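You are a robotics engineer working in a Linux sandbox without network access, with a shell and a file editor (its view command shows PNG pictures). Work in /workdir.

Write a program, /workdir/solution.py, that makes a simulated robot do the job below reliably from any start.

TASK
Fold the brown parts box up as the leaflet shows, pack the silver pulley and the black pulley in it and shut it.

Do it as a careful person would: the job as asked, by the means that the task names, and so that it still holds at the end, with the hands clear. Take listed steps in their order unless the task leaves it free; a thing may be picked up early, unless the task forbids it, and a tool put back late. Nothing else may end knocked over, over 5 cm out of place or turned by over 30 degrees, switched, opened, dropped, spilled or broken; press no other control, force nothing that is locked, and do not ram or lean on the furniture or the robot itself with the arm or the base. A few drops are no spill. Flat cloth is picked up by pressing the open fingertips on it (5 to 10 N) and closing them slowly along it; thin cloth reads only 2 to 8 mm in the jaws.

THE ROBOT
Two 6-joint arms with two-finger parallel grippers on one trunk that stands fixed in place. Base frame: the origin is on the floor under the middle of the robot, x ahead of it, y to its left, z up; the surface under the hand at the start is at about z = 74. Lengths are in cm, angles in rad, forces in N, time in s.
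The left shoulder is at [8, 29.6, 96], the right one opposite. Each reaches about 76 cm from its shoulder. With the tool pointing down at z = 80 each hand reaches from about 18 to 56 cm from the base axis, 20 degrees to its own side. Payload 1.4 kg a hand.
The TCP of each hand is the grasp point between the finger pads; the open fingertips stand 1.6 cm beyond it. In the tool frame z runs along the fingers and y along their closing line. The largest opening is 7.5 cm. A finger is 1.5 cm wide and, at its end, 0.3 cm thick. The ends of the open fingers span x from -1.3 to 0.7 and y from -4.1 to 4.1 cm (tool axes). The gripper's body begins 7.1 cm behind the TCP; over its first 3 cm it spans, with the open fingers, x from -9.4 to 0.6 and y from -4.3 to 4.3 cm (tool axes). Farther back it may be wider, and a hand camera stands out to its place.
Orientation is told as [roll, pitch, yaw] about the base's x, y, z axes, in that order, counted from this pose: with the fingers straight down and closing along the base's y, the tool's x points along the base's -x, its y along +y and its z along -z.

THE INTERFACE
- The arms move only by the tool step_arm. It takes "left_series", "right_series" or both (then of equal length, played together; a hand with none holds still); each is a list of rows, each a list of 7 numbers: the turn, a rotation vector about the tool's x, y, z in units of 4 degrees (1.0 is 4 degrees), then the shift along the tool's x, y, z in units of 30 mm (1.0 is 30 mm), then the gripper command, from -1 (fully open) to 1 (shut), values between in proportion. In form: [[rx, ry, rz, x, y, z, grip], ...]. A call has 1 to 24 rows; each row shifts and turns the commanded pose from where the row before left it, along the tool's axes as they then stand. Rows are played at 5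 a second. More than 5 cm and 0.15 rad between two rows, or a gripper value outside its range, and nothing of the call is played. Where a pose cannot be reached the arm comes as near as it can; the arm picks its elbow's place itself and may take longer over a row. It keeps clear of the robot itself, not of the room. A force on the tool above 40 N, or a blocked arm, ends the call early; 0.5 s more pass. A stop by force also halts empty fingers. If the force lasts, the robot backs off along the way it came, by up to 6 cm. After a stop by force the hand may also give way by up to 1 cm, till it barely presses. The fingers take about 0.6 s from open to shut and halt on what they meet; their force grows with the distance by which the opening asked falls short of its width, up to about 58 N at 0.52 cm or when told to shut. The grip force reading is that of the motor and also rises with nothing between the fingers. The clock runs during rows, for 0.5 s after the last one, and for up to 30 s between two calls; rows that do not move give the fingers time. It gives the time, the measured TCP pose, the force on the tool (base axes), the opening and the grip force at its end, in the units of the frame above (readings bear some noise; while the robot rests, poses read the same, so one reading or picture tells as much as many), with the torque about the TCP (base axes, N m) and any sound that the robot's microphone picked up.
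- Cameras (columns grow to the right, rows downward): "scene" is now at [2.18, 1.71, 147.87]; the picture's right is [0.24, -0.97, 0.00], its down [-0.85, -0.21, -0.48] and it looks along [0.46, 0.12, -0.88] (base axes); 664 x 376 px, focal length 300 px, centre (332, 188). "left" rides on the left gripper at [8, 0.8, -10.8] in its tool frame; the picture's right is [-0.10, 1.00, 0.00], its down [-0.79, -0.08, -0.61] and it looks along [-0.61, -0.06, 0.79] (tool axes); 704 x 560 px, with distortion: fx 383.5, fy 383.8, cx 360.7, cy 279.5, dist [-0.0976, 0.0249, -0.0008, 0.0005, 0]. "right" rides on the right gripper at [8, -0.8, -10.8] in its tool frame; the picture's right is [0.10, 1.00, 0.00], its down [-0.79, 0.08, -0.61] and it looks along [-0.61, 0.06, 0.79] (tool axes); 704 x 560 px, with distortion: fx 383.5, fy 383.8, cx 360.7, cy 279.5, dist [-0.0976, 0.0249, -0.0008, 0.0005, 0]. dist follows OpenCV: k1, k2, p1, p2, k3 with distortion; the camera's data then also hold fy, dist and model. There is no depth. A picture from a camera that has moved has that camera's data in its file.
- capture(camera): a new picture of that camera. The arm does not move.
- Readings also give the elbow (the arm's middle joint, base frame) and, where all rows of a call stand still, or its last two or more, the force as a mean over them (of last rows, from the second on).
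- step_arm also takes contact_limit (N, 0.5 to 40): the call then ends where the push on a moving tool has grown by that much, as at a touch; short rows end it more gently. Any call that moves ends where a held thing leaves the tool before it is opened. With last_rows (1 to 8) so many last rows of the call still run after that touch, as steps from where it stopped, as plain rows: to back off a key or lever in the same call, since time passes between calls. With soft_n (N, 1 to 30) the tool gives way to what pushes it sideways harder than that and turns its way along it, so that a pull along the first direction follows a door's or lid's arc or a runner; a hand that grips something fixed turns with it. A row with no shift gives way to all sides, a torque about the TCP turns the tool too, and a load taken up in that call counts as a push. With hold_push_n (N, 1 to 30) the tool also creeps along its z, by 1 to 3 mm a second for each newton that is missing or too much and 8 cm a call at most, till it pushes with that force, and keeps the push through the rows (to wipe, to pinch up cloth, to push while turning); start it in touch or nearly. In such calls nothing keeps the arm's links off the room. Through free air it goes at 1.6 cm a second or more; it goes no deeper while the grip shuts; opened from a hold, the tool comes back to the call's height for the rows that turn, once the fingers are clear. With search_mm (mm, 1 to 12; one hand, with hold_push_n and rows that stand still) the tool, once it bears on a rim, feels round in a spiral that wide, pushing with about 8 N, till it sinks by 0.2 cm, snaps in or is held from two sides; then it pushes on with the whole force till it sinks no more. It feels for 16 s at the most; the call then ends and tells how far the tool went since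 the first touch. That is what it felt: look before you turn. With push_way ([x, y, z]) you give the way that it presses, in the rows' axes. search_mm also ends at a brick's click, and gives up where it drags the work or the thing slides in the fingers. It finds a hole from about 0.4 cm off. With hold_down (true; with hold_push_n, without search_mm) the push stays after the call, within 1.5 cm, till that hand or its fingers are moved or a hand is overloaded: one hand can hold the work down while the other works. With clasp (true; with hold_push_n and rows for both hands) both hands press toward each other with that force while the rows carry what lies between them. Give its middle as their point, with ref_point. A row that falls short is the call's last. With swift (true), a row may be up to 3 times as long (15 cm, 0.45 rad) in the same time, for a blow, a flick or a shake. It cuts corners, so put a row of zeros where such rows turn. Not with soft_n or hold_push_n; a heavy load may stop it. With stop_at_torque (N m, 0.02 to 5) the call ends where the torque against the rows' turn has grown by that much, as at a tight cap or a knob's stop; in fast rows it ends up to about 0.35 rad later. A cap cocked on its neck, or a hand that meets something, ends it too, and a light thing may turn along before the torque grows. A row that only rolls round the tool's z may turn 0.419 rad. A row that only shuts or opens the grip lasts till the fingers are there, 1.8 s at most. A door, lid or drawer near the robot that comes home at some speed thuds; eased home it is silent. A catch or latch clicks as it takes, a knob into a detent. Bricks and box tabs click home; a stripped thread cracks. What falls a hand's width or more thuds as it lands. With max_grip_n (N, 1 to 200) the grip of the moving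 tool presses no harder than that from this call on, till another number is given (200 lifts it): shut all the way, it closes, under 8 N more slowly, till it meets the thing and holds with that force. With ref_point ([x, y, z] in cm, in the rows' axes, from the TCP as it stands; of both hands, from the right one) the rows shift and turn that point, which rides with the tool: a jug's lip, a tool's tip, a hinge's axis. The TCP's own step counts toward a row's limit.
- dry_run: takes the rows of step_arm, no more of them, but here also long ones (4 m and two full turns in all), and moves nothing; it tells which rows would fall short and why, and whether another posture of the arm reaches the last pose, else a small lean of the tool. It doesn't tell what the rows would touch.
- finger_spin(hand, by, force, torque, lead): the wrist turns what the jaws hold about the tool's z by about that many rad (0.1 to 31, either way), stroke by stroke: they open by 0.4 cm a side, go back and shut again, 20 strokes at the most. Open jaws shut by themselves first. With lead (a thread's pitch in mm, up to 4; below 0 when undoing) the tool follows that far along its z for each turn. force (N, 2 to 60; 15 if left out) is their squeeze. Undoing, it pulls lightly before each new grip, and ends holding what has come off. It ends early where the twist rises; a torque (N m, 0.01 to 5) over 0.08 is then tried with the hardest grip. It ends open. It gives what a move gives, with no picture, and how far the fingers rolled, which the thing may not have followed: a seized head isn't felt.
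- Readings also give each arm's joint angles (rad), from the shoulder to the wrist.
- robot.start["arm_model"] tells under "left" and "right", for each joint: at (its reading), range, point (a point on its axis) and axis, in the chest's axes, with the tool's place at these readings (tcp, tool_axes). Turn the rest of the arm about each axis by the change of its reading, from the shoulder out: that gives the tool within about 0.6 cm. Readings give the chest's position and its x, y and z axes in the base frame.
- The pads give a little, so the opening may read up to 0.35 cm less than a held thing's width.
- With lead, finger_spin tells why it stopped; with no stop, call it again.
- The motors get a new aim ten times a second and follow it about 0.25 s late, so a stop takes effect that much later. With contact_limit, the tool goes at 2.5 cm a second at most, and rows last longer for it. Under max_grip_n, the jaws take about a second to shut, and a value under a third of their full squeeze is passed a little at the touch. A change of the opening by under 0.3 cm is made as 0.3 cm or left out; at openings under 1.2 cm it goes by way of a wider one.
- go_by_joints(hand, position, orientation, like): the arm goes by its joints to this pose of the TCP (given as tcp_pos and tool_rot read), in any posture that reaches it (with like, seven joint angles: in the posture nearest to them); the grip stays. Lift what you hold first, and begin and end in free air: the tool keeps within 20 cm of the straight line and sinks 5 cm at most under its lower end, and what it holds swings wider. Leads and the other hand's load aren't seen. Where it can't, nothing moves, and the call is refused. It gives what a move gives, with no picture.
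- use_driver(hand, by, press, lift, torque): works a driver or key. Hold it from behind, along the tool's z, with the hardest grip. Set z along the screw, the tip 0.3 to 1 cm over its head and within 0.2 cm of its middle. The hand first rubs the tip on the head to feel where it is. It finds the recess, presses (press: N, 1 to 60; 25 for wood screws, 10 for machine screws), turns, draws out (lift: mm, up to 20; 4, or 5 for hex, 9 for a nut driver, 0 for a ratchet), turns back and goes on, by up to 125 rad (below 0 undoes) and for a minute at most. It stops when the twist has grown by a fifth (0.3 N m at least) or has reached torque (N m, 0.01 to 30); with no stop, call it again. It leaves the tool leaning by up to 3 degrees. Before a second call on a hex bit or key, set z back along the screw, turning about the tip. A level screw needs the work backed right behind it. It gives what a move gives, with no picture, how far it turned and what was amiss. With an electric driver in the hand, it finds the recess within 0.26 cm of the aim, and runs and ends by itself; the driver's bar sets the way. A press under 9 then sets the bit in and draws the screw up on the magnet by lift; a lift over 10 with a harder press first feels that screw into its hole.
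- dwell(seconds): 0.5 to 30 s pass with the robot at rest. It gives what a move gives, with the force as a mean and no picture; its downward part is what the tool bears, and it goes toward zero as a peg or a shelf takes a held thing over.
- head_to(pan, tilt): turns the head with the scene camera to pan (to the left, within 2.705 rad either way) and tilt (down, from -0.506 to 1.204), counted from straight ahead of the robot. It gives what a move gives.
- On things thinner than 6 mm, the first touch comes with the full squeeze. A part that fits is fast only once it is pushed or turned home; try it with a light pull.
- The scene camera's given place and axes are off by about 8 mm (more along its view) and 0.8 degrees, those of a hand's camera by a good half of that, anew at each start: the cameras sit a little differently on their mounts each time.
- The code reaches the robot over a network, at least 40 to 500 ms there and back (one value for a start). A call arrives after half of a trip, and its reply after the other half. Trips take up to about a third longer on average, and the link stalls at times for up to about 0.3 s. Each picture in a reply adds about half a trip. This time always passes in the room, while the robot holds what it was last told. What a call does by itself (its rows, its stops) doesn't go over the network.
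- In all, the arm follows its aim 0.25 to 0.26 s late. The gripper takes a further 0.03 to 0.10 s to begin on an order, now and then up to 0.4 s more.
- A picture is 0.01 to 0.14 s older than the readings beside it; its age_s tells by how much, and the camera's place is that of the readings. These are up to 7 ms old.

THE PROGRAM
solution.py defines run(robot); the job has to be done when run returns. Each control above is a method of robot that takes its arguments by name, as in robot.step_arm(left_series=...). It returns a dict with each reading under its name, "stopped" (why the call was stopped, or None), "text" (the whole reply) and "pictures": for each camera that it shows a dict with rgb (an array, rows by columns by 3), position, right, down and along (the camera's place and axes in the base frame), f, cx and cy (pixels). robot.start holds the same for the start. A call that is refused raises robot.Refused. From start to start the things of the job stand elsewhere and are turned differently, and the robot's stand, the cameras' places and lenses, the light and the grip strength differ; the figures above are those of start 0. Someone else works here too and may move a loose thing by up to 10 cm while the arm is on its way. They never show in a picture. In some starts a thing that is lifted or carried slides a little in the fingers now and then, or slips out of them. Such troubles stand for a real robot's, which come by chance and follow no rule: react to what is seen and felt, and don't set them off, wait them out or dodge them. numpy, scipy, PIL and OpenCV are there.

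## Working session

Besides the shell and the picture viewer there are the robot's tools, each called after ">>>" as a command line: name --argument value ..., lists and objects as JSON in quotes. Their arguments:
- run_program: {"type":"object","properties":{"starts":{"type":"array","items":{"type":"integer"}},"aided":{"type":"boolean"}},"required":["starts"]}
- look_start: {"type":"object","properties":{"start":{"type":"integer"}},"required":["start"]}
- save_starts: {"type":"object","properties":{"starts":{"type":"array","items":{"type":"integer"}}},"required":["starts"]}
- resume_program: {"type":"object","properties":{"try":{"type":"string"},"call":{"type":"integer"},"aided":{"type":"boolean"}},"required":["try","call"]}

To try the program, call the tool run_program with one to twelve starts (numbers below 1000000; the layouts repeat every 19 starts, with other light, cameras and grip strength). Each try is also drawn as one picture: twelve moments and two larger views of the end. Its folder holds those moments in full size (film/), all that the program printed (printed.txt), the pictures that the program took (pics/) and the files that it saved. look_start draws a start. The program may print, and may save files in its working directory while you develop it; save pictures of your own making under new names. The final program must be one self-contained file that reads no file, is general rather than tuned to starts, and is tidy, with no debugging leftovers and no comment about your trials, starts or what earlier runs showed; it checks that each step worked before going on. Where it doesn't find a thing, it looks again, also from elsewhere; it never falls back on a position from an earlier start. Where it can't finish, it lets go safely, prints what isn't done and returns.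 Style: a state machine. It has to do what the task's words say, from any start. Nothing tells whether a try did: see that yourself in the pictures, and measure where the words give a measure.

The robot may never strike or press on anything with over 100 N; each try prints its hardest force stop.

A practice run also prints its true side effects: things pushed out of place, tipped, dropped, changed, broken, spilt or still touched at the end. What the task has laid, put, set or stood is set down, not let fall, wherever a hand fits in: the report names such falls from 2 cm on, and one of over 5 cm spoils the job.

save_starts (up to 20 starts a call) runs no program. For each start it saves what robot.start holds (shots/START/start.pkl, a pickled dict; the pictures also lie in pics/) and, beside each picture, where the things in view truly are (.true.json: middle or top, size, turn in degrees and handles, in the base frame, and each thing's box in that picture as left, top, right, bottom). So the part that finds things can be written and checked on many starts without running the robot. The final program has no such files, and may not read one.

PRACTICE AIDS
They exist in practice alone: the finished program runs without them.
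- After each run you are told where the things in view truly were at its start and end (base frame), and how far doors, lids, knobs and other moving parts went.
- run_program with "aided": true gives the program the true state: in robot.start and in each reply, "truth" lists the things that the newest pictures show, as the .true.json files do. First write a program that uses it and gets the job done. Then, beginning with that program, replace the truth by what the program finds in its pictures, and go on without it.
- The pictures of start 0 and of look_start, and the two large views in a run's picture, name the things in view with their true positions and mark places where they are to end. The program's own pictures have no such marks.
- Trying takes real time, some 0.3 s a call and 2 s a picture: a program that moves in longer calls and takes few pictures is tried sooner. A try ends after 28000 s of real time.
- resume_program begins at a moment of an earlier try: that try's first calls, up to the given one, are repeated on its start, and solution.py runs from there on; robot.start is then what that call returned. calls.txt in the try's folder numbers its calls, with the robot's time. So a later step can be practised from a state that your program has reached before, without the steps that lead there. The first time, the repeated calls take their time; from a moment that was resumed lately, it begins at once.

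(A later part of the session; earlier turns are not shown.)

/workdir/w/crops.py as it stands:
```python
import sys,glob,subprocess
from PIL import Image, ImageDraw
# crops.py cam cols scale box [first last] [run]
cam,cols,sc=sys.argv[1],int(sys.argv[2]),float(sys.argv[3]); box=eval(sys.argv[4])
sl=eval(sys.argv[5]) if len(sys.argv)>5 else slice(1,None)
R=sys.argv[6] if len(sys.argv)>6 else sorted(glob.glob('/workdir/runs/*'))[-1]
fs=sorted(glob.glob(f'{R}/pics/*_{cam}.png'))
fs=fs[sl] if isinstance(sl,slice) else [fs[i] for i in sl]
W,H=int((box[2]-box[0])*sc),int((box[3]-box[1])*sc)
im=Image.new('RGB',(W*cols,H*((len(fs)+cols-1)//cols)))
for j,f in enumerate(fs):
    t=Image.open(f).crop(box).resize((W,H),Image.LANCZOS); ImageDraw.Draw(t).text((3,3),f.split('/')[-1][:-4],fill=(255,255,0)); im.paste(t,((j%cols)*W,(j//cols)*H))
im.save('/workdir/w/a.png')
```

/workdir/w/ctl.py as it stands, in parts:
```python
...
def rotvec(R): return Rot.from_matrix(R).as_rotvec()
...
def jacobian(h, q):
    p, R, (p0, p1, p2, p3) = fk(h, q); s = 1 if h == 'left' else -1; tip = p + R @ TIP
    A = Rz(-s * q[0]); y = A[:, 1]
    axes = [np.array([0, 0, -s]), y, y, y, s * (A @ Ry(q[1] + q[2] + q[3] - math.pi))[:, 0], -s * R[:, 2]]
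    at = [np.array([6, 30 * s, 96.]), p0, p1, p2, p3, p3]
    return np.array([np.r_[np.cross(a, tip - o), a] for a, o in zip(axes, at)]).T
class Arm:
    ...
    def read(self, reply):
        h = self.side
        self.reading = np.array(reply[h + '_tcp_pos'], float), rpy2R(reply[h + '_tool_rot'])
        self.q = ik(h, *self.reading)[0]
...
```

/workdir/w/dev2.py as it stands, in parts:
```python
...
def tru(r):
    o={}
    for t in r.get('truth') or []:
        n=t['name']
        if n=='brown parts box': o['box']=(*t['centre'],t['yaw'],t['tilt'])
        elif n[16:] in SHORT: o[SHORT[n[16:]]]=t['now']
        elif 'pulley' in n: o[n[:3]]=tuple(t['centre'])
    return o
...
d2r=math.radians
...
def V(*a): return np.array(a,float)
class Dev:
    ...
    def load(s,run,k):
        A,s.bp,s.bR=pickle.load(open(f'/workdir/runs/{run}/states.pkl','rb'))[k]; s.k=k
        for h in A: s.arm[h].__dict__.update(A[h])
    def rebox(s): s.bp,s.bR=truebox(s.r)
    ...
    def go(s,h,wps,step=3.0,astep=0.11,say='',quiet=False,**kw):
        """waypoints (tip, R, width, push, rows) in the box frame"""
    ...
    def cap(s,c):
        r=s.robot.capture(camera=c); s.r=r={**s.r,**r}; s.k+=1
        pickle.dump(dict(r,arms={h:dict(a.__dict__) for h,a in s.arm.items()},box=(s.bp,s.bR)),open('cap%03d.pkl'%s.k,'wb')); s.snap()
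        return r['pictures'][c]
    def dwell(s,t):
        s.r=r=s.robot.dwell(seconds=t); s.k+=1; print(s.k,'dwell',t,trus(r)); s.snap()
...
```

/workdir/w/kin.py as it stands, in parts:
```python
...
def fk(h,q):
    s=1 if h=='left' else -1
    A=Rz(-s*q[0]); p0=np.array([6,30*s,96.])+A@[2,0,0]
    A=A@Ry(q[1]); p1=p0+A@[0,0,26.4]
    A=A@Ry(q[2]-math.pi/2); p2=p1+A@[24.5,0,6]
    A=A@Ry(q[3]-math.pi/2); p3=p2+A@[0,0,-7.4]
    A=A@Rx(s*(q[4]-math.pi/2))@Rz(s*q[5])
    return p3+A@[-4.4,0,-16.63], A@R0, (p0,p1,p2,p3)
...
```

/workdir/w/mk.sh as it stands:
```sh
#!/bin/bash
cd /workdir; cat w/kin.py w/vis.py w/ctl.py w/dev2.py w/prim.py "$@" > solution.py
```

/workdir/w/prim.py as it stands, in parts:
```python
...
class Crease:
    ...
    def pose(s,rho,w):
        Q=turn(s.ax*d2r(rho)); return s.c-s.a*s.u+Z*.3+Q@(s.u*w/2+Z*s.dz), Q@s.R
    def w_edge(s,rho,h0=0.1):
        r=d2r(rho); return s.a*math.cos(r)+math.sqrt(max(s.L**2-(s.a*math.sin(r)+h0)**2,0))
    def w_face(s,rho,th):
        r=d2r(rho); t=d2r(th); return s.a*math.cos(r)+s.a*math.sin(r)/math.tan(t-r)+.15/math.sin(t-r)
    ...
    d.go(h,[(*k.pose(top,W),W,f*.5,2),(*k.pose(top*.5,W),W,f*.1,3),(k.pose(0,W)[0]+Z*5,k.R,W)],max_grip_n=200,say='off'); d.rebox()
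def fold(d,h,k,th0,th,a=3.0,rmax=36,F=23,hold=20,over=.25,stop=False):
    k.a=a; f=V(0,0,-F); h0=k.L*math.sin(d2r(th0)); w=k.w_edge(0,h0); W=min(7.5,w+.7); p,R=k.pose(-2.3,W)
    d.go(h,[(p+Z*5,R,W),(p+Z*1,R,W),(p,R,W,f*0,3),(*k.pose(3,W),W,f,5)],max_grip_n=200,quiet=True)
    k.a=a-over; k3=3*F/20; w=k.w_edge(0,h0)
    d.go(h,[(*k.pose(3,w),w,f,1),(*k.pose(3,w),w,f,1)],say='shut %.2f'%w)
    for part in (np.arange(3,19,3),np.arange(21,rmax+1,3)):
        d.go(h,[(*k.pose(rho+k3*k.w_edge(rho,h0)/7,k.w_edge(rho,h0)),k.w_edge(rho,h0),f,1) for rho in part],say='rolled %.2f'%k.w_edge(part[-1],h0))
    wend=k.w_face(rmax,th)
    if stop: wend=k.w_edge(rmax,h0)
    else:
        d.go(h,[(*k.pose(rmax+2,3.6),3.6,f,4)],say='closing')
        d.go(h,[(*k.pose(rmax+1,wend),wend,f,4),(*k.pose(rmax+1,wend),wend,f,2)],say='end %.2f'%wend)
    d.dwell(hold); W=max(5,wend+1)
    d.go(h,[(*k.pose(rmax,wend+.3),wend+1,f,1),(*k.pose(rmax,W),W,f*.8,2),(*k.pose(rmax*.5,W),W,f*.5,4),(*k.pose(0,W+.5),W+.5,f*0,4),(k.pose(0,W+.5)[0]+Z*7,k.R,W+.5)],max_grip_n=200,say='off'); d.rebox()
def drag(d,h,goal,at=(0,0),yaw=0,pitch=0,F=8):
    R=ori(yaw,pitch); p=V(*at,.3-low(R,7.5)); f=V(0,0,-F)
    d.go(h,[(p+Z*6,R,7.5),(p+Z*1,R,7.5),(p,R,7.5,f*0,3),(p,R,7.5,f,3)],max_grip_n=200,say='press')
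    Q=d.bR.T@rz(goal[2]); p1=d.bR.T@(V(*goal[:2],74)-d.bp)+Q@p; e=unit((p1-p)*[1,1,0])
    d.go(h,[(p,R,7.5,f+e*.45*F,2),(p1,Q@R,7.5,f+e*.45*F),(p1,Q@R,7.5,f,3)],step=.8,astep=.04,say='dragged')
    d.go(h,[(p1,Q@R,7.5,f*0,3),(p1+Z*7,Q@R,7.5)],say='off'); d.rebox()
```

```bash
cd /workdir; cat w/ana4.py; cat > w/e.py <<'EOF'
def run(robot):
    d=Dev(robot); d.load('029_start6',37); d.rebox(); h='right'; print(d.bp,np.degrees(rotvec(d.bR)))
    k=Crease((9.15,-4),(1,0),3.92,1); k.a=3; f=V(0,0,-23); W=7.5; p,R=k.pose(-2.3,W)
    d.go(h,[(p+Z*5,R,W),(p+Z*1,R,W)],max_grip_n=200); d.cap(h)
    d.go(h,[(p,R,W,f*0,3)]); d.cap(h)
    d.go(h,[(*k.pose(3,W),W,f,5)]); d.cap(h)
    for w in (7.0,6.5,6.2,5.9):
        d.go(h,[(*k.pose(3,w),w,f,1),(*k.pose(3,w),w,f,1)]); d.cap(h)
EOF
w/mk.sh w/e.py
```

```text
import sys,glob,pickle
for f in ('kin','vis','ctl'): exec(open(f'/workdir/w/{f}.py').read())
np.set_printoptions(precision=2,suppress=True,linewidth=200)
h=sys.argv[1]
for run in sys.argv[2:]:
  for f in sorted(glob.glob(f'/workdir/runs/{run}*/cap*.pkl')):
    r=pickle.load(open(f,'rb'))
    if h not in r['pictures']: continue
    a=Arm.__new__(Arm); a.__dict__.update(r['arms'][h]); bp,bR=r['box']; pic=r['pictures'][h]
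    Rw,pw=a.camera(pic); Rc,tc,n,e,cov=fit_flat(pic,Rw.T@bR,Rw.T@(bp-pw),ranges=(20,8,4,3))
    Rt=Rc.T@a.cam_R.T; pcam=-Rc.T@tc; w=r[h+'_width']; K=K_of(pic)
    tip=pcam+Rt@(TIP-a.cam_t)
    seen=[finger_apex(pic['rgb'],project(K,a.cam_R.T@(APEX+[0,s*(w/2+.1),0]-a.cam_t))) for s in(-1,1)]
    ys=[]
    for s in seen:
        if s is None: ys.append(None); continue
        ray=a.cam_R@unproject(K,[s])[0]; t=(APEX[2]-a.cam_t[2])/ray[2]; ys.append((a.cam_t+t*ray)[:2])
    print(f[-10:-4],n,'w',w,'tip',tip,'kin',bR.T@(a.actual()[0]-bp),'F1',tip+Rt@[0,-w/2,0],'F2',tip+Rt@[0,w/2,0],'apex',*ys,'sd',np.sqrt(np.diag(cov))[3:]*.2)
```

>>> resume_program --try "029_start6" --call 37 --aided true

```text
start 6: the program ran to its end; ended at 75 s after 14 calls; force stops 0; side effects: pk box is still touched; pk box right side is still touched; picture: runs/034_start6/film.png
truly, at the start (base frame, cm): brown parts box middle [34.8, 3.3, 74.1], turned -19.0 degrees; silver pulley middle [51.8, -10.0, 75.3], turned 134.0 degrees; brown parts box inside top [34.9, 3.5, 74.3], turned -19.0 degrees; black pulley middle [29.3, -18.9, 75.3], turned 109.0 degrees; brown parts box left back ear middle [27.6, 16.4, 74.1], turned to 0.0 degrees (shut 90.0, open 0.0); brown parts box back wall middle [38.1, 12.9, 74.1], turned to -0.0 degrees (shut 90.0, open 0.0); brown parts box left side middle [24.3, 6.9, 74.1], turned to 0.0 degrees (shut 90.0, open 0.0); brown parts box left lid wing middle [31.7, 25.5, 74.1], turned to 0.0 degrees (shut 90.0, open 0.0); brown parts box lid middle [41.2, 22.0, 74.1], turned to 0.0 degrees (shut 90.0, open 0.0); brown parts box inner wall middle [30.1, -10.5, 74.1], turned to 0.0 degrees (shut 90.0, open 0.0); brown parts box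 right back ear middle [48.6, 9.3, 74.1], turned to 0.0 degrees (shut 90.0, open 0.0); brown parts box left front ear middle [21.0, -2.8, 74.1], turned to 0.0 degrees (shut 90.0, open 0.0); brown parts box wall top middle [30.8, -8.4, 74.1], turned to 0.0 degrees (shut 90.0, open 0.0); brown parts box front wall middle [31.6, -6.3, 74.1], turned to -0.0 degrees (shut 90.0, open 0.0); brown parts box right side middle [45.3, -0.3, 74.1], turned to 0.0 degrees (shut 90.0, open 0.0); brown parts box right lid wing middle [50.9, 19.0, 74.1], turned to 0.0 degrees (shut 90.0, open 0.0)
truly, at the end (base frame, cm): brown parts box middle [34.0, 3.4, 74.1], turned -20.0 degrees; silver pulley middle [51.8, -10.0, 75.3], turned 134.0 degrees; brown parts box inside top [34.1, 3.6, 74.3], turned -20.0 degrees; black pulley middle [29.3, -18.9, 75.3], turned 109.0 degrees; brown parts box right side middle [44.3, -0.4, 74.8], turned to 18.3 degrees (shut 90.0, open 0.0); brown parts box right front ear middle [40.7, -10.0, 74.8], turned to 0.0 degrees (shut 90.0, open 0.0); brown parts box front wall middle [30.5, -6.1, 74.2], turned to 0.0 degrees (shut 90.0, open 0.0); brown parts box wall top middle [29.7, -8.2, 74.2], turned to -0.0 degrees (shut 90.0, open 0.0); brown parts box right back ear middle [47.8, 9.0, 74.8], turned to 0.0 degrees (shut 90.0, open 0.0); brown parts box inner wall middle [28.9, -10.4, 74.2], turned to -0.0 degrees (shut 90.0, open 0.0); brown parts box back wall middle [37.5, 12.9, 74.1], turned to 0.0 degrees (shut 90.0, open 0.0); brown parts box lid flap middle [44.0, 30.5, 74.2], turned to 0.0 degrees (shut 90.0, open 0.0); brown parts box left side middle [23.6, 7.3, 74.2], turned to -0.0 degrees (shut 90.0, open 0.0); brown parts box left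 front ear middle [20.0, -2.4, 74.2], turned to -0.0 degrees (shut 90.0, open 0.0); brown parts box right lid wing middle [50.5, 18.6, 74.2], turned to 0.0 degrees (shut 90.0, open 0.0); brown parts box left lid wing middle [31.4, 25.7, 74.2], turned to 0.0 degrees (shut 90.0, open 0.0)
truly, parts that move: brown parts box left back ear turns from 90 (shut) to 0 (open) degrees: 0 at the start, 0 to 0 on the way, 0 at the end; brown parts box back wall turns from 90 (shut) to 0 (open) degrees: -0 at the start, -0 to -0 on the way, 0 at the end; brown parts box left side turns from 90 (shut) to 0 (open) degrees: 0 at the start, 0 to 0 on the way, -0 at the end; brown parts box left lid wing turns from 90 (shut) to 0 (open) degrees: 0 at the start, 0 to 0 on the way, 0 at the end; brown parts box lid turns from 90 (shut) to 0 (open) degrees: 0 at the start, 0 to 0 on the way, 0 at the end; brown parts box inner wall turns from 90 (shut) to 0 (open) degrees: 0 at the start, 0 to 0 on the way, -0 at the end; brown parts box right back ear turns from 90 (shut) to 0 (open) degrees: 0 at the start, 0 to 0 on the way, 0 at the end; brown parts box left front ear turns from 90 (shut) to 0 (open) degrees: 0 at the start, 0 to 0 on the way, -0 at the end
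[34.1   3.34 74.  ] [  0.     0.   -20.11]
38 r  to [ 9.9  -4.    1.15] err [0.31 0.18 0.47] [ 0.4 -0.7  0. ] F [-0.3  0.  -1.6] w7.5 g0.0 RS=17 B(34.1,3.3,74.2,-20.0,0)
40 r  to [ 9.9  -4.    0.15] err [ 0.15 -0.01  0.31] [-0.  -0.3  0. ] F [-0.1  0.2 -1.1] w7.5 g0.1 RS=17 B(34.1,3.3,74.2,-20.0,0)
42 r  to [ 9.89 -4.    0.5 ] err [-0.12 -0.07 -0.57] [1.  2.3 0.1] F [ -0.2  -0.2 -20.5] w7.5 g0.0 RS=17 B(34.1,3.3,74.1,-20.0,0)
44 r  to [ 9.65 -4.    0.48] err [-0.09 -0.11 -0.56] [ 0.8  2.1 -0. ] F [ -0.2  -0.1 -20.6] w7.0 g0.0 RS=17 B(34.1,3.3,74.1,-20.0,0)
46 r  to [ 9.4  -4.    0.47] err [-0.08 -0.1  -0.58] [ 0.5  2.2 -0.1] F [ -0.1   0.  -20.6] w6.5 g0.0 RS=17 B(34.1,3.3,74.1,-20.0,0)
48 r  to [ 9.25 -4.    0.46] err [ 0.03 -0.11 -0.55] [ 0.6  1.7 -0. ] F [ -0.4  -0.1 -20.5] w6.4 g11.4 RS=17 B(34.1,3.3,74.1,-20.0,0)
50 r  to [ 9.1  -4.    0.45] err [ 0.19 -0.08 -0.51] [ 0.8  1.  -0.1] F [ -0.6  -0.1 -20.5] w6.0 g8.6 RS=18 B(34.0,3.4,74.1,-20.0,0)
```

```bash
cd /workdir; python3 w/ana4.py right 034; python3 w/crops.py right 4 0.7 "(120,130,620,420)"
```

```text
cap039 118 w 7.48 tip [10.51 -3.96  1.91] kin [10.2  -3.82  1.62] F1 [14.25 -3.96  1.82] F2 [ 6.77 -3.96  2.  ] apex None [0.55 3.82] sd [0.   0.01 0.01]
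cap041 102 w 7.48 tip [10.37 -4.13  0.68] kin [10.04 -4.01  0.46] F1 [14.11 -4.13  0.57] F2 [ 6.63 -4.13  0.79] apex None [0.55 3.82] sd [0.   0.   0.01]
cap043 103 w 7.46 tip [10.23 -4.13  0.37] kin [ 9.77 -4.07 -0.08] F1 [13.96 -4.14  0.43] F2 [ 6.5  -4.12  0.31] apex None [0.56 3.81] sd [0.   0.   0.01]
cap045 108 w 7.01 tip [10.   -4.11  0.33] kin [ 9.55 -4.11 -0.07] F1 [13.51 -4.12  0.4 ] F2 [ 6.5  -4.1   0.27] apex None [0.56 3.59] sd [0.   0.   0.01]
cap047 107 w 6.49 tip [ 9.73 -4.12  0.29] kin [ 9.31 -4.1  -0.11] F1 [12.97 -4.13  0.34] F2 [ 6.48 -4.11  0.25] apex None [0.56 3.33] sd [0.   0.   0.01]
cap049 111 w 6.38 tip [ 9.7  -4.12  0.32] kin [ 9.28 -4.11 -0.09] F1 [12.89 -4.13  0.41] F2 [ 6.51 -4.1   0.24] apex None [0.56 3.28] sd [0.   0.   0.01]
cap051 112 w 6.03 tip [ 9.89 -4.09  0.32] kin [ 9.29 -4.08 -0.05] F1 [12.9  -4.1   0.43] F2 [ 6.88 -4.09  0.21] apex None [0.56 3.11] sd [0.   0.   0.01]
```

View /workdir/w/a.png

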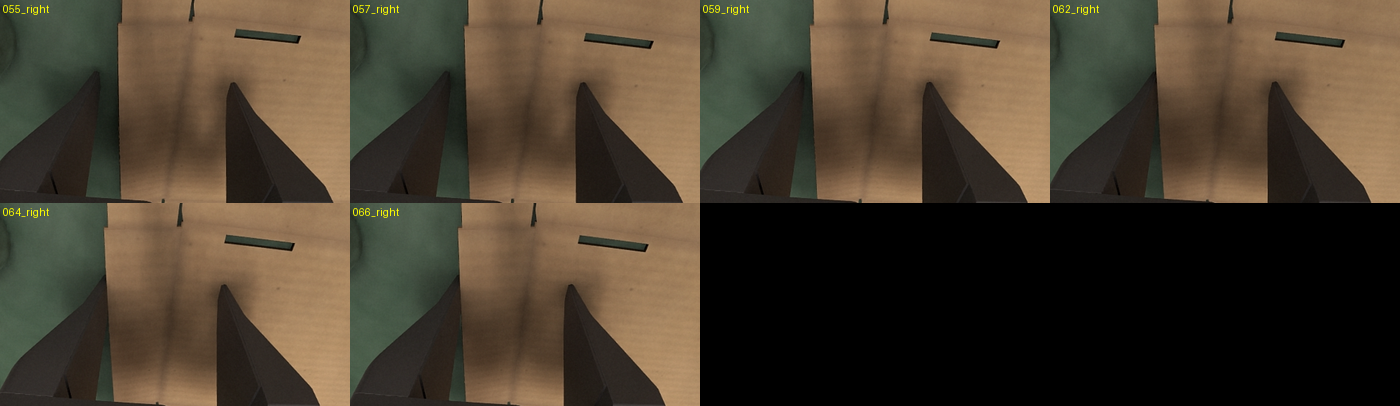

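```bash
cd /workdir; python3 - <<'EOF'
s=open('w/prim.py').read()
s=s.replace("over=.25","over=.6").replace("    for part in (np.arange","    k.a=d.r[h+'_width']-k.L*math.cos(d2r(th0))-.1\n    for part in (np.arange")
open('w/prim.py','w').write(s)
EOF
cat > w/e.py <<'EOF'
def run(robot):
    d=Dev(robot); d.load('029_start6',37); d.rebox(); h='right'
    k=Crease((9.15,-4),(1,0),3.92,1)
    fold(d,h,k,17,140,a=3.2); d.cap(h)
EOF
w/mk.sh w/e.py
```

```text
(no output)
```

>>> resume_program --try "029_start6" --call 37 --aided true

```text
start 6: the program ran to its end; ended at 101 s after 9 calls; force stops 0; side effects: none; picture: runs/035_start6/film.png
truly, at the start (base frame, cm): brown parts box middle [34.8, 3.3, 74.1], turned -19.0 degrees; silver pulley middle [51.8, -10.0, 75.3], turned 134.0 degrees; brown parts box inside top [34.9, 3.5, 74.3], turned -19.0 degrees; black pulley middle [29.3, -18.9, 75.3], turned 109.0 degrees; brown parts box left back ear middle [27.6, 16.4, 74.1], turned to 0.0 degrees (shut 90.0, open 0.0); brown parts box back wall middle [38.1, 12.9, 74.1], turned to -0.0 degrees (shut 90.0, open 0.0); brown parts box left side middle [24.3, 6.9, 74.1], turned to 0.0 degrees (shut 90.0, open 0.0); brown parts box left lid wing middle [31.7, 25.5, 74.1], turned to 0.0 degrees (shut 90.0, open 0.0); brown parts box lid middle [41.2, 22.0, 74.1], turned to 0.0 degrees (shut 90.0, open 0.0); brown parts box inner wall middle [30.1, -10.5, 74.1], turned to 0.0 degrees (shut 90.0, open 0.0); brown parts box right back ear middle [48.6, 9.3, 74.1], turned to 0.0 degrees (shut 90.0, open 0.0); brown parts box left front ear middle [21.0, -2.8, 74.1], turned to 0.0 degrees (shut 90.0, open 0.0); brown parts box wall top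 middle [30.8, -8.4, 74.1], turned to 0.0 degrees (shut 90.0, open 0.0); brown parts box front wall middle [31.6, -6.3, 74.1], turned to -0.0 degrees (shut 90.0, open 0.0); brown parts box right side middle [45.3, -0.3, 74.1], turned to 0.0 degrees (shut 90.0, open 0.0); brown parts box right lid wing middle [50.9, 19.0, 74.1], turned to 0.0 degrees (shut 90.0, open 0.0)
truly, at the end (base frame, cm): brown parts box middle [32.3, 4.4, 74.2], turned -22.0 degrees; silver pulley middle [51.8, -10.0, 75.3], turned 134.0 degrees; brown parts box inside top [32.4, 4.6, 74.3], turned -22.0 degrees; black pulley middle [29.3, -18.9, 75.3], turned 109.0 degrees; brown parts box right side middle [42.4, 0.4, 75.2], turned to 33.0 degrees (shut 90.0, open 0.0); brown parts box right front ear middle [38.5, -9.1, 75.2], turned to 0.0 degrees (shut 90.0, open 0.0); brown parts box front wall middle [28.5, -4.9, 74.2], turned to 0.2 degrees (shut 90.0, open 0.0); brown parts box wall top middle [27.7, -7.1, 74.2], turned to -0.0 degrees (shut 90.0, open 0.0); brown parts box right back ear middle [46.1, 9.7, 75.2], turned to 0.0 degrees (shut 90.0, open 0.0); brown parts box inner wall middle [26.8, -9.1, 74.2], turned to -0.0 degrees (shut 90.0, open 0.0); brown parts box back wall middle [36.2, 13.8, 74.2], turned to 0.0 degrees (shut 90.0, open 0.0); brown parts box lid flap middle [43.2, 31.2, 74.1], turned to 0.0 degrees (shut 90.0, open 0.0); brown parts box left side middle [22.0, 8.6, 74.2], turned to 0.0 degrees (shut 90.0, open 0.0); brown parts box left front ear middle [18.2, -0.9, 74.2], turned to 0.1 degrees (shut 90.0, open 0.0); brown parts box left lid wing middle [30.4, 26.8, 74.2], turned to 0.0 degrees (shut 90.0, open 0.0); brown parts box lid middle [39.8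, 22.7, 74.2], turned to -0.0 degrees (shut 90.0, open 0.0)
truly, parts that move: brown parts box left back ear turns from 90 (shut) to 0 (open) degrees: 0 at the start, 0 to 0 on the way, 0 at the end; brown parts box back wall turns from 90 (shut) to 0 (open) degrees: -0 at the start, -0 to -0 on the way, 0 at the end; brown parts box left side turns from 90 (shut) to 0 (open) degrees: 0 at the start, 0 to 0 on the way, 0 at the end; brown parts box left lid wing turns from 90 (shut) to 0 (open) degrees: 0 at the start, 0 to 0 on the way, 0 at the end; brown parts box lid turns from 90 (shut) to 0 (open) degrees: 0 at the start, 0 to 0 on the way, -0 at the end; brown parts box inner wall turns from 90 (shut) to 0 (open) degrees: 0 at the start, 0 to 0 on the way, -0 at the end; brown parts box right back ear turns from 90 (shut) to 0 (open) degrees: 0 at the start, 0 to 0 on the way, 0 at the end; brown parts box left front ear turns from 90 (shut) to 0 (open) degrees: 0 at the start, 0 to 0.1 on the way, 0.1 at the end
39 r shut 6.35 to [ 9.72 -4.    0.47] err [-0.48 -0.11 -0.63] [ 0.6  2.9 -0.2] F [  0.2  -0.2 -20.7] w6.5 g10.1 RS=17 B(34.1,3.3,74.1,-20.0,0)
40 r rolled 5.92 to [ 9.25 -4.    1.36] err [-0.5  -0.31 -0.71] [-0.1  3.7 -0.2] F [ -0.3   0.3 -19.3] w5.9 g0.8 RS=48 B(34.1,3.3,74.1,-20.0,0)
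41 r rolled 4.99 to [ 8.44 -4.    1.85] err [-0.18 -0.34 -0.59] [-0.2  3.  -0.2] F [ -1.3   0.5 -19.2] w4.9 g0.0 RS=73 B(34.1,3.3,74.1,-20.0,0)
   NOTE stopped in row 4 (right hand): the held thing left the tool; the commanded pose is now the measured one
42 r closing to [ 7.91 -4.    1.41] err [ 1.23 -0.1   0.55] [0. 0. 0.] F [0. 0. 0.] w3.5 g0.1 RS=34 B(32.7,4.2,74.2,-22.0,0)
43 r end 1.92 to [ 7.25 -4.    0.88] err [ 0.26  0.12 -0.53] [ 0.9  1.8 -0.1] F [ -2.6  -0.2 -18.6] w1.7 g0.0 RS=34 B(32.7,4.3,74.2,-22.0,0)
44 dwell 20 RS=34 B(32.6,4.3,74.2,-22.0,0)
45 r off to [ 9.24 -4.    7.3 ] err [-0.64 -0.14 -1.22] [0.  2.4 0.2] F [ 0.8 -0.6  4.4] w5.5 g0.0 RS=33 B(32.3,4.4,74.2,-22.0,0)
```

```bash
cd /workdir; python3 - <<'EOF'
s=open('w/prim.py').read()
a=s.index("def fold("); b=s.index("def drag(")
s=s[:a]+"""def fold(d,h,k,th0,th,a=3.2,rmax=36,F=23,hold=20,over=.55):
    k.a=a; f=V(0,0,-F); h0=k.L*math.sin(d2r(th0)); w=k.w_edge(0,h0); W=min(7.5,w+.8); p,R=k.pose(-2.3,W)
    d.go(h,[(p+Z*6,R,W),(p+Z*1,R,W),(p,R,W,f*0,3),(*k.pose(3,W),W,f,5)],max_grip_n=200,quiet=True)
    k3=3*F/20; w-=over
    d.go(h,[(*k.pose(3,w),w,f,1),(*k.pose(3,w),w,f,1)],say='shut %.2f'%w)
    if th0<30: k.a=d.r[h+'_width']-k.L*math.cos(d2r(th0))-.1
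    path=[]; w0=w
    for rho in np.arange(3,rmax+1,3):
        w=min(w0,k.w_edge(rho,h0)); path.append((*k.pose(rho+k3*w/7,w),w,f,1))
        if k.a*math.sin(d2r(rho))+h0>.9*k.L: break
    d.go(h,path,say='rolled %.2f'%w)
    if th0>=30:
        w=k.w_face(rmax,th); w1=k.a*math.cos(d2r(rmax))+.6
        d.go(h,[(*k.pose(rmax+1.5,w1),w1,f,4)],say='closing %.2f'%w1)
        d.go(h,[(*k.pose(rmax+1,w),w,f,1),(*k.pose(rmax+1,w),w,f,2)],say='end %.2f'%w)
    d.dwell(hold); W=max(5.5,w+1)
    d.go(h,[(*k.pose(rmax,w+.3),w+1,f,1),(*k.pose(rmax,W),W,f*.8,2),(*k.pose(rmax*.5,W),W,f*.5,4),(*k.pose(0,W+.8),W+.8,f*0,4),(k.pose(0,W+.8)[0]+Z*7,k.R,W+.8)],max_grip_n=200,say='off'); d.rebox()
"""+s[b:]
open('w/prim.py','w').write(s)
EOF
cat > w/e.py <<'EOF'
def run(robot):
    d=Dev(robot); d.load('029_start6',37); d.rebox(); h='right'
    k=Crease((9.15,-4),(1,0),3.92,1)
    fold(d,h,k,17,140,hold=12); fold(d,h,k,tru(d.r)['RS'],140); d.cap(h)
EOF
w/mk.sh w/e.py
```

```text
(no output)
```

>>> resume_program --try "029_start6" --call 37 --aided true

```text
start 6: the program ran to its end; ended at 121 s after 13 calls; force stops 0; side effects: none; picture: runs/036_start6/film.png
truly, at the start (base frame, cm): brown parts box middle [34.8, 3.3, 74.1], turned -19.0 degrees; silver pulley middle [51.8, -10.0, 75.3], turned 134.0 degrees; brown parts box inside top [34.9, 3.5, 74.3], turned -19.0 degrees; black pulley middle [29.3, -18.9, 75.3], turned 109.0 degrees; brown parts box left back ear middle [27.6, 16.4, 74.1], turned to 0.0 degrees (shut 90.0, open 0.0); brown parts box back wall middle [38.1, 12.9, 74.1], turned to -0.0 degrees (shut 90.0, open 0.0); brown parts box left side middle [24.3, 6.9, 74.1], turned to 0.0 degrees (shut 90.0, open 0.0); brown parts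 box left lid wing middle [31.7, 25.5, 74.1], turned to 0.0 degrees (shut 90.0, open 0.0); brown parts box lid middle [41.2, 22.0, 74.1], turned to 0.0 degrees (shut 90.0, open 0.0); brown parts box inner wall middle [30.1, -10.5, 74.1], turned to 0.0 degrees (shut 90.0, open 0.0); brown parts box right back ear middle [48.6, 9.3, 74.1], turned to 0.0 degrees (shut 90.0, open 0.0); brown parts box left front ear middle [21.0, -2.8, 74.1], turned to 0.0 degrees (shut 90.0, open 0.0); brown parts box wall top middle [30.8, -8.4, 74.1], turned to 0.0 degrees (shut 90.0, open 0.0); brown parts box front wall middle [31.6, -6.3, 74.1], turned to -0.0 degrees (shut 90.0, open 0.0); brown parts box right side middle [45.3, -0.3, 74.1], turned to 0.0 degrees (shut 90.0, open 0.0); brown parts box right lid wing middle [50.9, 19.0, 74.1], turned to 0.0 degrees (shut 90.0, open 0.0)
truly, at the end (base frame, cm): brown parts box middle [33.8, 3.5, 74.2], turned -20.0 degrees; silver pulley middle [51.8, -10.0, 75.3], turned 134.0 degrees; brown parts box inside top [33.9, 3.7, 74.3], turned -20.0 degrees; black pulley middle [29.3, -18.9, 75.3], turned 109.0 degrees; brown parts box right side middle [42.9, 0.1, 76.0], turned to 73.7 degrees (shut 90.0, open 0.0); brown parts box right front ear middle [39.3, -9.5, 76.0], turned to 0.0 degrees (shut 90.0, open 0.0); brown parts box front wall middle [30.3, -6.0, 74.2], turned to 0.1 degrees (shut 90.0, open 0.0); brown parts box wall top middle [29.5, -8.1, 74.2], turned to -0.0 degrees (shut 90.0, open 0.0); brown parts box right back ear middle [46.4, 9.6, 76.0], turned to 0.0 degrees (shut 90.0, open 0.0); brown parts box inner wall middle [28.7, -10.2, 74.2], turned to -0.0 degrees (shut 90.0, open 0.0); brown parts box back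 wall middle [37.3, 13.0, 74.2], turned to -0.0 degrees (shut 90.0, open 0.0); brown parts box lid flap middle [43.8, 30.6, 74.2], turned to 0.0 degrees (shut 90.0, open 0.0); brown parts box left side middle [23.4, 7.4, 74.2], turned to 0.0 degrees (shut 90.0, open 0.0); brown parts box left front ear middle [19.8, -2.2, 74.2], turned to 0.0 degrees (shut 90.0, open 0.0); brown parts box left lid wing middle [31.2, 25.8, 74.1], turned to 0.0 degrees (shut 90.0, open 0.0); brown parts box lid middle [40.7, 22.0, 74.1], turned to 0.0 degrees (shut 90.0, open 0.0)
truly, parts that move: brown parts box left back ear turns from 90 (shut) to 0 (open) degrees: 0 at the start, 0 to 0.1 on the way, 0.1 at the end; brown parts box back wall turns from 90 (shut) to 0 (open) degrees: -0 at the start, -0 to -0 on the way, -0 at the end; brown parts box left side turns from 90 (shut) to 0 (open) degrees: 0 at the start, 0 to 0 on the way, 0 at the end; brown parts box left lid wing turns from 90 (shut) to 0 (open) degrees: 0 at the start, 0 to 0 on the way, 0 at the end; brown parts box lid turns from 90 (shut) to 0 (open) degrees: 0 at the start, 0 to 0 on the way, 0 at the end; brown parts box inner wall turns from 90 (shut) to 0 (open) degrees: 0 at the start, 0 to 0 on the way, -0 at the end; brown parts box right back ear turns from 90 (shut) to 0 (open) degrees: 0 at the start, 0 to 0 on the way, 0 at the end; brown parts box left front ear turns from 90 (shut) to 0 (open) degrees: 0 at the start, 0 to 0 on the way, 0 at the end
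39 r shut 6.40 to [ 9.14 -4.    0.47] err [-0.01 -0.17 -0.56] [ 0.5  1.6 -0.2] F [ -0.4  -0.1 -20.5] w6.6 g7.5 RS=20 B(34.1,3.3,74.1,-20.0,0)
40 r rolled 5.00 to [ 8.39 -4.    1.85] err [-0.14 -0.35 -0.58] [-0.5  2.9 -0.3] F [ -1.2   0.6 -19.3] w5.0 g0.0 RS=72 B(34.0,3.4,74.1,-20.0,0)
41 dwell 12 RS=72 B(34.0,3.4,74.1,-20.0,0)
42 r off to [ 9.83 -4.    7.3 ] err [-0.03 -0.22 -0.34] [-0.5 -0.5  0.2] F [-0.5 -0.1  1.2] w6.8 g0.1 RS=41 B(33.9,3.4,74.2,-20.0,0)
44 r shut 5.61 to [ 8.75 -4.    0.45] err [-0.16 -0.05 -0.55] [0.4 2.2 0.1] F [ -0.    0.  -20.8] w5.7 g0.1 RS=48 B(33.9,3.4,74.1,-20.0,0)
45 r rolled 4.68 to [ 8.15 -4.    1.11] err [-0.19 -0.2  -0.57] [-0.2  2.7 -0.2] F [ -0.6   0.3 -19.6] w4.6 g0.2 RS=79 B(33.9,3.4,74.1,-20.0,0)
46 r closing 3.19 to [ 7.21 -4.    1.27] err [-0.04 -0.24 -0.51] [-0.1  2.4 -0.1] F [ -1.5   0.3 -19.4] w3.1 g0.1 RS=112 B(33.9,3.4,74.1,-20.0,0)
47 r end 2.27 to [ 6.86 -4.    0.98] err [ 0.09 -0.11 -0.41] [ 0.1  1.5 -0. ] F [ -1.6   0.  -20. ] w2.2 g0.1 RS=124 B(33.9,3.4,74.1,-20.0,0)
48 dwell 20 RS=124 B(33.9,3.4,74.1,-20.0,0)
49 r off to [ 9.1 -4.   7.3] err [-0.15 -0.24 -0.29] [-0.5 -0.4 -0. ] F [-0.3 -0.2  1.1] w6.3 g0.1 RS=74 B(33.8,3.5,74.2,-20.0,0)
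```

```bash
cd /workdir; mkdir -p s; cat > s/a_kin.py <<'EOF'
import math
from collections import namedtuple

import cv2
import numpy as np
from scipy.optimize import least_squares
from scipy.spatial.transform import Rotation

# ---------------------------------------------------------------- geometry helpers

X, Y, Z = np.eye(3)
NONE = np.zeros(3)
DOWN = np.diag([-1., 1., -1.])      # tool axes with the fingers straight down
TABLE = 74.0


def vec(*v): return np.array(v, float)
def unit(v): return np.asarray(v, float) / np.linalg.norm(v)
def sind(a): return math.sin(math.radians(a))
def cosd(a): return math.cos(math.radians(a))
def turn(v): return Rotation.from_rotvec(v).as_matrix()
def rotvec(R): return Rotation.from_matrix(R).as_rotvec()
def about(axis, degrees): return turn(np.asarray(axis, float) * math.radians(degrees))
def rot_x(a): return np.array([[1, 0, 0], [0, math.cos(a), -math.sin(a)], [0, math.sin(a), math.cos(a)]])
def rot_y(a): return np.array([[math.cos(a), 0, math.sin(a)], [0, 1, 0], [-math.sin(a), 0, math.cos(a)]])
def rot_z(a): return np.array([[math.cos(a), -math.sin(a), 0], [math.sin(a), math.cos(a), 0], [0, 0, 1]])


def tool(yaw, pitch=0.0, roll=0.0):
    """Tool axes for angles in degrees, counted from the fingers pointing down."""
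    return rot_z(math.radians(yaw)) @ rot_y(math.radians(pitch)) @ rot_x(math.radians(roll)) @ DOWN


class Frame(namedtuple('Frame', 'R p')):
    """Axes and origin of a thing in the base frame."""

    @classmethod
    def on_table(cls, x, y, yaw): return cls(rot_z(math.radians(yaw)), vec(x, y, TABLE))

    @property
    def yaw(self): return math.degrees(math.atan2(self.R[1, 0], self.R[0, 0]))
    def out(self, points): return np.asarray(points) @ self.R.T + self.p
    def into(self, points): return (np.asarray(points) - self.p) @ self.R


BASE = Frame(np.eye(3), NONE)

# ---------------------------------------------------------------- arm kinematics

SIGN = {'left': 1, 'right': -1}
OTHER = {'left': 'right', 'right': 'left'}
LOWEST = vec(-2.583, -1.536, 0.035, -1.536, 0.035, -2.059)
HIGHEST = vec(3.019, 2.059, 3.054, 1.536, 3.107, 2.059)
STIFFNESS = vec(80, 80, 80, 10, 10, 10)         # N m per rad
UPPER_ARM, FOREARM, ELBOW_BEND, WRIST = 26.4, math.hypot(24.5, 6), math.atan2(6, 24.5), 7.4
FLANGE_TO_TCP = vec(-4.4, 0, -16.63)
TIP = vec(-0.27, 0, 1.82)                       # end of the fingers in the tool frame
APEX = vec(0.52, 0, 1.5)                        # the corner of a fingertip that the hand camera sees
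# Spheres (x, y, z, radius; tool frame) round a hand, and the radii along the forearm and wrist.
HAND = np.array([[-.4, 1, -.39, 1.19], [-4.47, 1.73, -5.44, 1.03], [-2.13, 4.88, -6.69, 1.34], [-6.83, 4.81, -9.3, .3],
                 [-6.24, 1.21, -17.13, 5.43], [10.12, 1.46, -10.9, .5], [2.35, .47, -12.92, 1.4]])
HAND = np.r_[HAND, HAND * [1, -1, 1, 1]]
RADII = np.r_[HAND[:, 3], 3.5, 3.5, 4.09, 3.37, 3.43]


def shoulder(hand): return vec(6, 30 * SIGN[hand], 96)


def forward(hand, q):
    """TCP, tool axes and the Jacobian of the fingertips for six joint angles."""
    s = SIGN[hand]
    A = rot_z(-s * q[0])
    across, points = A[:, 1], [shoulder(hand), shoulder(hand) + 2 * A[:, 0]]
    for angle, link in ((q[1], (0, 0, UPPER_ARM)), (q[2] - math.pi / 2, (24.5, 0, 6)), (q[3] - math.pi / 2, (0, 0, -WRIST))):
        A = A @ rot_y(angle)
        points.append(points[-1] + A @ link)
    B = A @ rot_x(s * (q[4] - math.pi / 2)) @ rot_z(s * q[5])
    tcp, R = points[4] + B @ FLANGE_TO_TCP, B @ DOWN
    axes = np.array([-s * Z, across, across, across, s * A[:, 0], s * B[:, 2]])
    return tcp, R, np.c_[np.cross(axes, tcp + R @ TIP - np.array(points + points[4:])), axes].T


def inverse(hand, tcp, R):
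    """Joint angles, their margin to the limits and the arm's spheres, for one pose or an array of poses."""
    s, A = SIGN[hand], R @ DOWN
    flange = tcp - A @ FLANGE_TO_TCP
    W = flange - shoulder(hand)
    azimuth = np.arctan2(W[..., 1], W[..., 0])
    c, n = np.cos(azimuth), np.sin(azimuth)
    ahead = c[..., None] * A[..., 0, :] + n[..., None] * A[..., 1, :]
    aside = c[..., None] * A[..., 1, :] - n[..., None] * A[..., 0, :]
    tilt = np.arctan2(ahead[..., 2], A[..., 2, 2])
    r, z = np.hypot(W[..., 0], W[..., 1]) - 2 + WRIST * np.sin(tilt), W[..., 2] + WRIST * np.cos(tilt)
    span = np.hypot(r, z)
    bend = np.arccos(np.clip((span ** 2 - UPPER_ARM ** 2 - FOREARM ** 2) / (2 * UPPER_ARM * FOREARM), -1, 1))
    lift = np.arctan2(r, z) - np.arctan2(FOREARM * np.sin(bend), UPPER_ARM + FOREARM * np.cos(bend))
    q = np.stack([-s * azimuth, lift, bend + ELBOW_BEND, tilt - lift - bend - ELBOW_BEND + math.pi,
                  math.pi / 2 - s * np.arcsin(np.clip(aside[..., 2], -1, 1)), s * np.arctan2(aside[..., 0], aside[..., 1])], -1)
    margin = np.minimum(np.minimum(q - LOWEST, HIGHEST - q).min(-1), (UPPER_ARM + FOREARM - span) / 10)

    def point(r, z): return shoulder(hand) + np.stack([(r + 2) * c, (r + 2) * n, z], -1)
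    elbow, wrist = point(UPPER_ARM * np.sin(lift), UPPER_ARM * np.cos(lift)), point(r, z)
    links = np.stack([(elbow + wrist) / 2, (elbow + 3 * wrist) / 4, wrist, (wrist + flange) / 2, flange], -2)
    return q, margin, np.concatenate([tcp[..., None, :] + np.einsum('...ij,kj->...ki', R, HAND[:, :3]), links], -2)


def gap_to_body(spheres):
    """Clearance to the plate that carries both arms."""
    dx, dz = spheres[..., 0] - 17.6, np.abs(spheres[..., 2] - 83.5) - 2.8
    return (np.hypot(np.maximum(dx, 0), np.maximum(dz, 0)) + np.minimum(np.maximum(dx, dz), 0) - RADII).min(-1)


def gap_between(a, b):
    """Least clearance between two arms, each in any number of postures."""
    a, b = a.reshape(-1, 1, len(RADII), 1, 3), b.reshape(1, -1, 1, len(RADII), 3)
    return float((np.linalg.norm(a - b, axis=-1) - RADII[:, None] - RADII).min())


def tip_drop(R, width):
    """How far the lowest corner of the fingertips lies under their middle."""
    return 0.7 * abs(R[2, 0]) + (width / 2 + 0.15) * abs(R[2, 1])

EOF
python3 - <<'EOF'
exec(open('/workdir/w/kin.py').read()); exec(open('/workdir/w/ctl.py').read())
old=(fk,ik,jacobian)
g={}; exec(open('/workdir/s/a_kin.py').read(),g)
import time
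for h in('left','right'):
    q=np.array([.3,.4,1.5,.9,1.2,.7]); p,R,J=g['forward'](h,q); p2,R2,_=fk(h,q)
    print(abs(p-p2).max(),abs(R-R2).max(),abs(J-jacobian(h,q)).max(),g['inverse'](h,p,R)[0])
t=time.time()
for i in range(200): g['inverse'](h,p,R)
print((time.time()-t)/200)
t=time.time()
for i in range(200): g['forward'](h,q)
print((time.time()-t)/200)
import pickle
r=pickle.load(open('/workdir/runs/036_start6/log.pkl','rb'))[-1][1]; print({k:v for k,v in r.items() if k not in('truth','text')}); print(r['text'])
EOF
```

```text
0.0 0.0 1.7763568394002505e-15 [0.3 0.4 1.5 0.9 1.2 0.7]
0.0 0.0 1.7763568394002505e-15 [0.3 0.4 1.5 0.9 1.2 0.7]
0.00013104557991027832
9.100079536437988e-05
{'stopped': None, 'clock': 120.8, 'left_tcp_pos': [40.06, 36.71, 94.12], 'left_tool_rot': [-0.106, -0.06, -0.278], 'left_ft_force': [0.2, 0.7, -0.2], 'left_moment': [-0.02, -0.01, 0.04], 'left_width': 0.0, 'left_gripper_force': 39.3, 'left_joint angles': [-0.195, 0.445, 0.0, 1.428, 1.265, 1.449, -0.476], 'left_elbow': [19.11, 32.58, 119.79], 'right_tcp_pos': [40.62, -3.12, 82.76], 'right_tool_rot': [0.005, -0.049, 1.211], 'right_ft_force': [0.2, 0.4, -0.3], 'right_moment': [0.0, -0.05, 0.01], 'right_width': 6.32, 'right_gripper_force': 0.1, 'right_joint angles': [0.698, 0.871, 0.0, 1.182, 1.049, 1.541, -0.513], 'right_elbow': [22.98, -15.7, 113.0], "right joints allow a turn about the tool's z of": [2.618, -1.571], 'chest position': [0.01, 0.0, 95.99], 'chest axes': [[1.0, 0.0, 0.0], [0.0, 1.0, 0.0], [0.0, 0.0, 1.0]], 'head pan, tilt': [-0.232, 1.133]}
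clock: 120.8
left_tcp_pos: [40.06, 36.71, 94.12]
left_tool_rot: [-0.106, -0.06, -0.278]
left_ft_force: [0.2, 0.7, -0.2]
left_moment: [-0.02, -0.01, 0.04]
left_width: 0.0
left_gripper_force: 39.3
left_joint angles: [-0.195, 0.445, 0.0, 1.428, 1.265, 1.449, -0.476]
left_elbow: [19.11, 32.58, 119.79]
right_tcp_pos: [40.62, -3.12, 82.76]
right_tool_rot: [0.005, -0.049, 1.211]
right_ft_force: [0.2, 0.4, -0.3]
right_moment: [0.0, -0.05, 0.01]
right_width: 6.32
right_gripper_force: 0.1
right_joint angles: [0.698, 0.871, 0.0, 1.182, 1.049, 1.541, -0.513]
right_elbow: [22.98, -15.7, 113.0]
right joints allow a turn about the tool's z of: [2.618, -1.571]
chest position: [0.01, 0.0, 95.99]
chest axes: [[1.0, 0.0, 0.0], [0.0, 1.0, 0.0], [0.0, 0.0, 1.0]]
head pan, tilt: [-0.232, 1.133]
```

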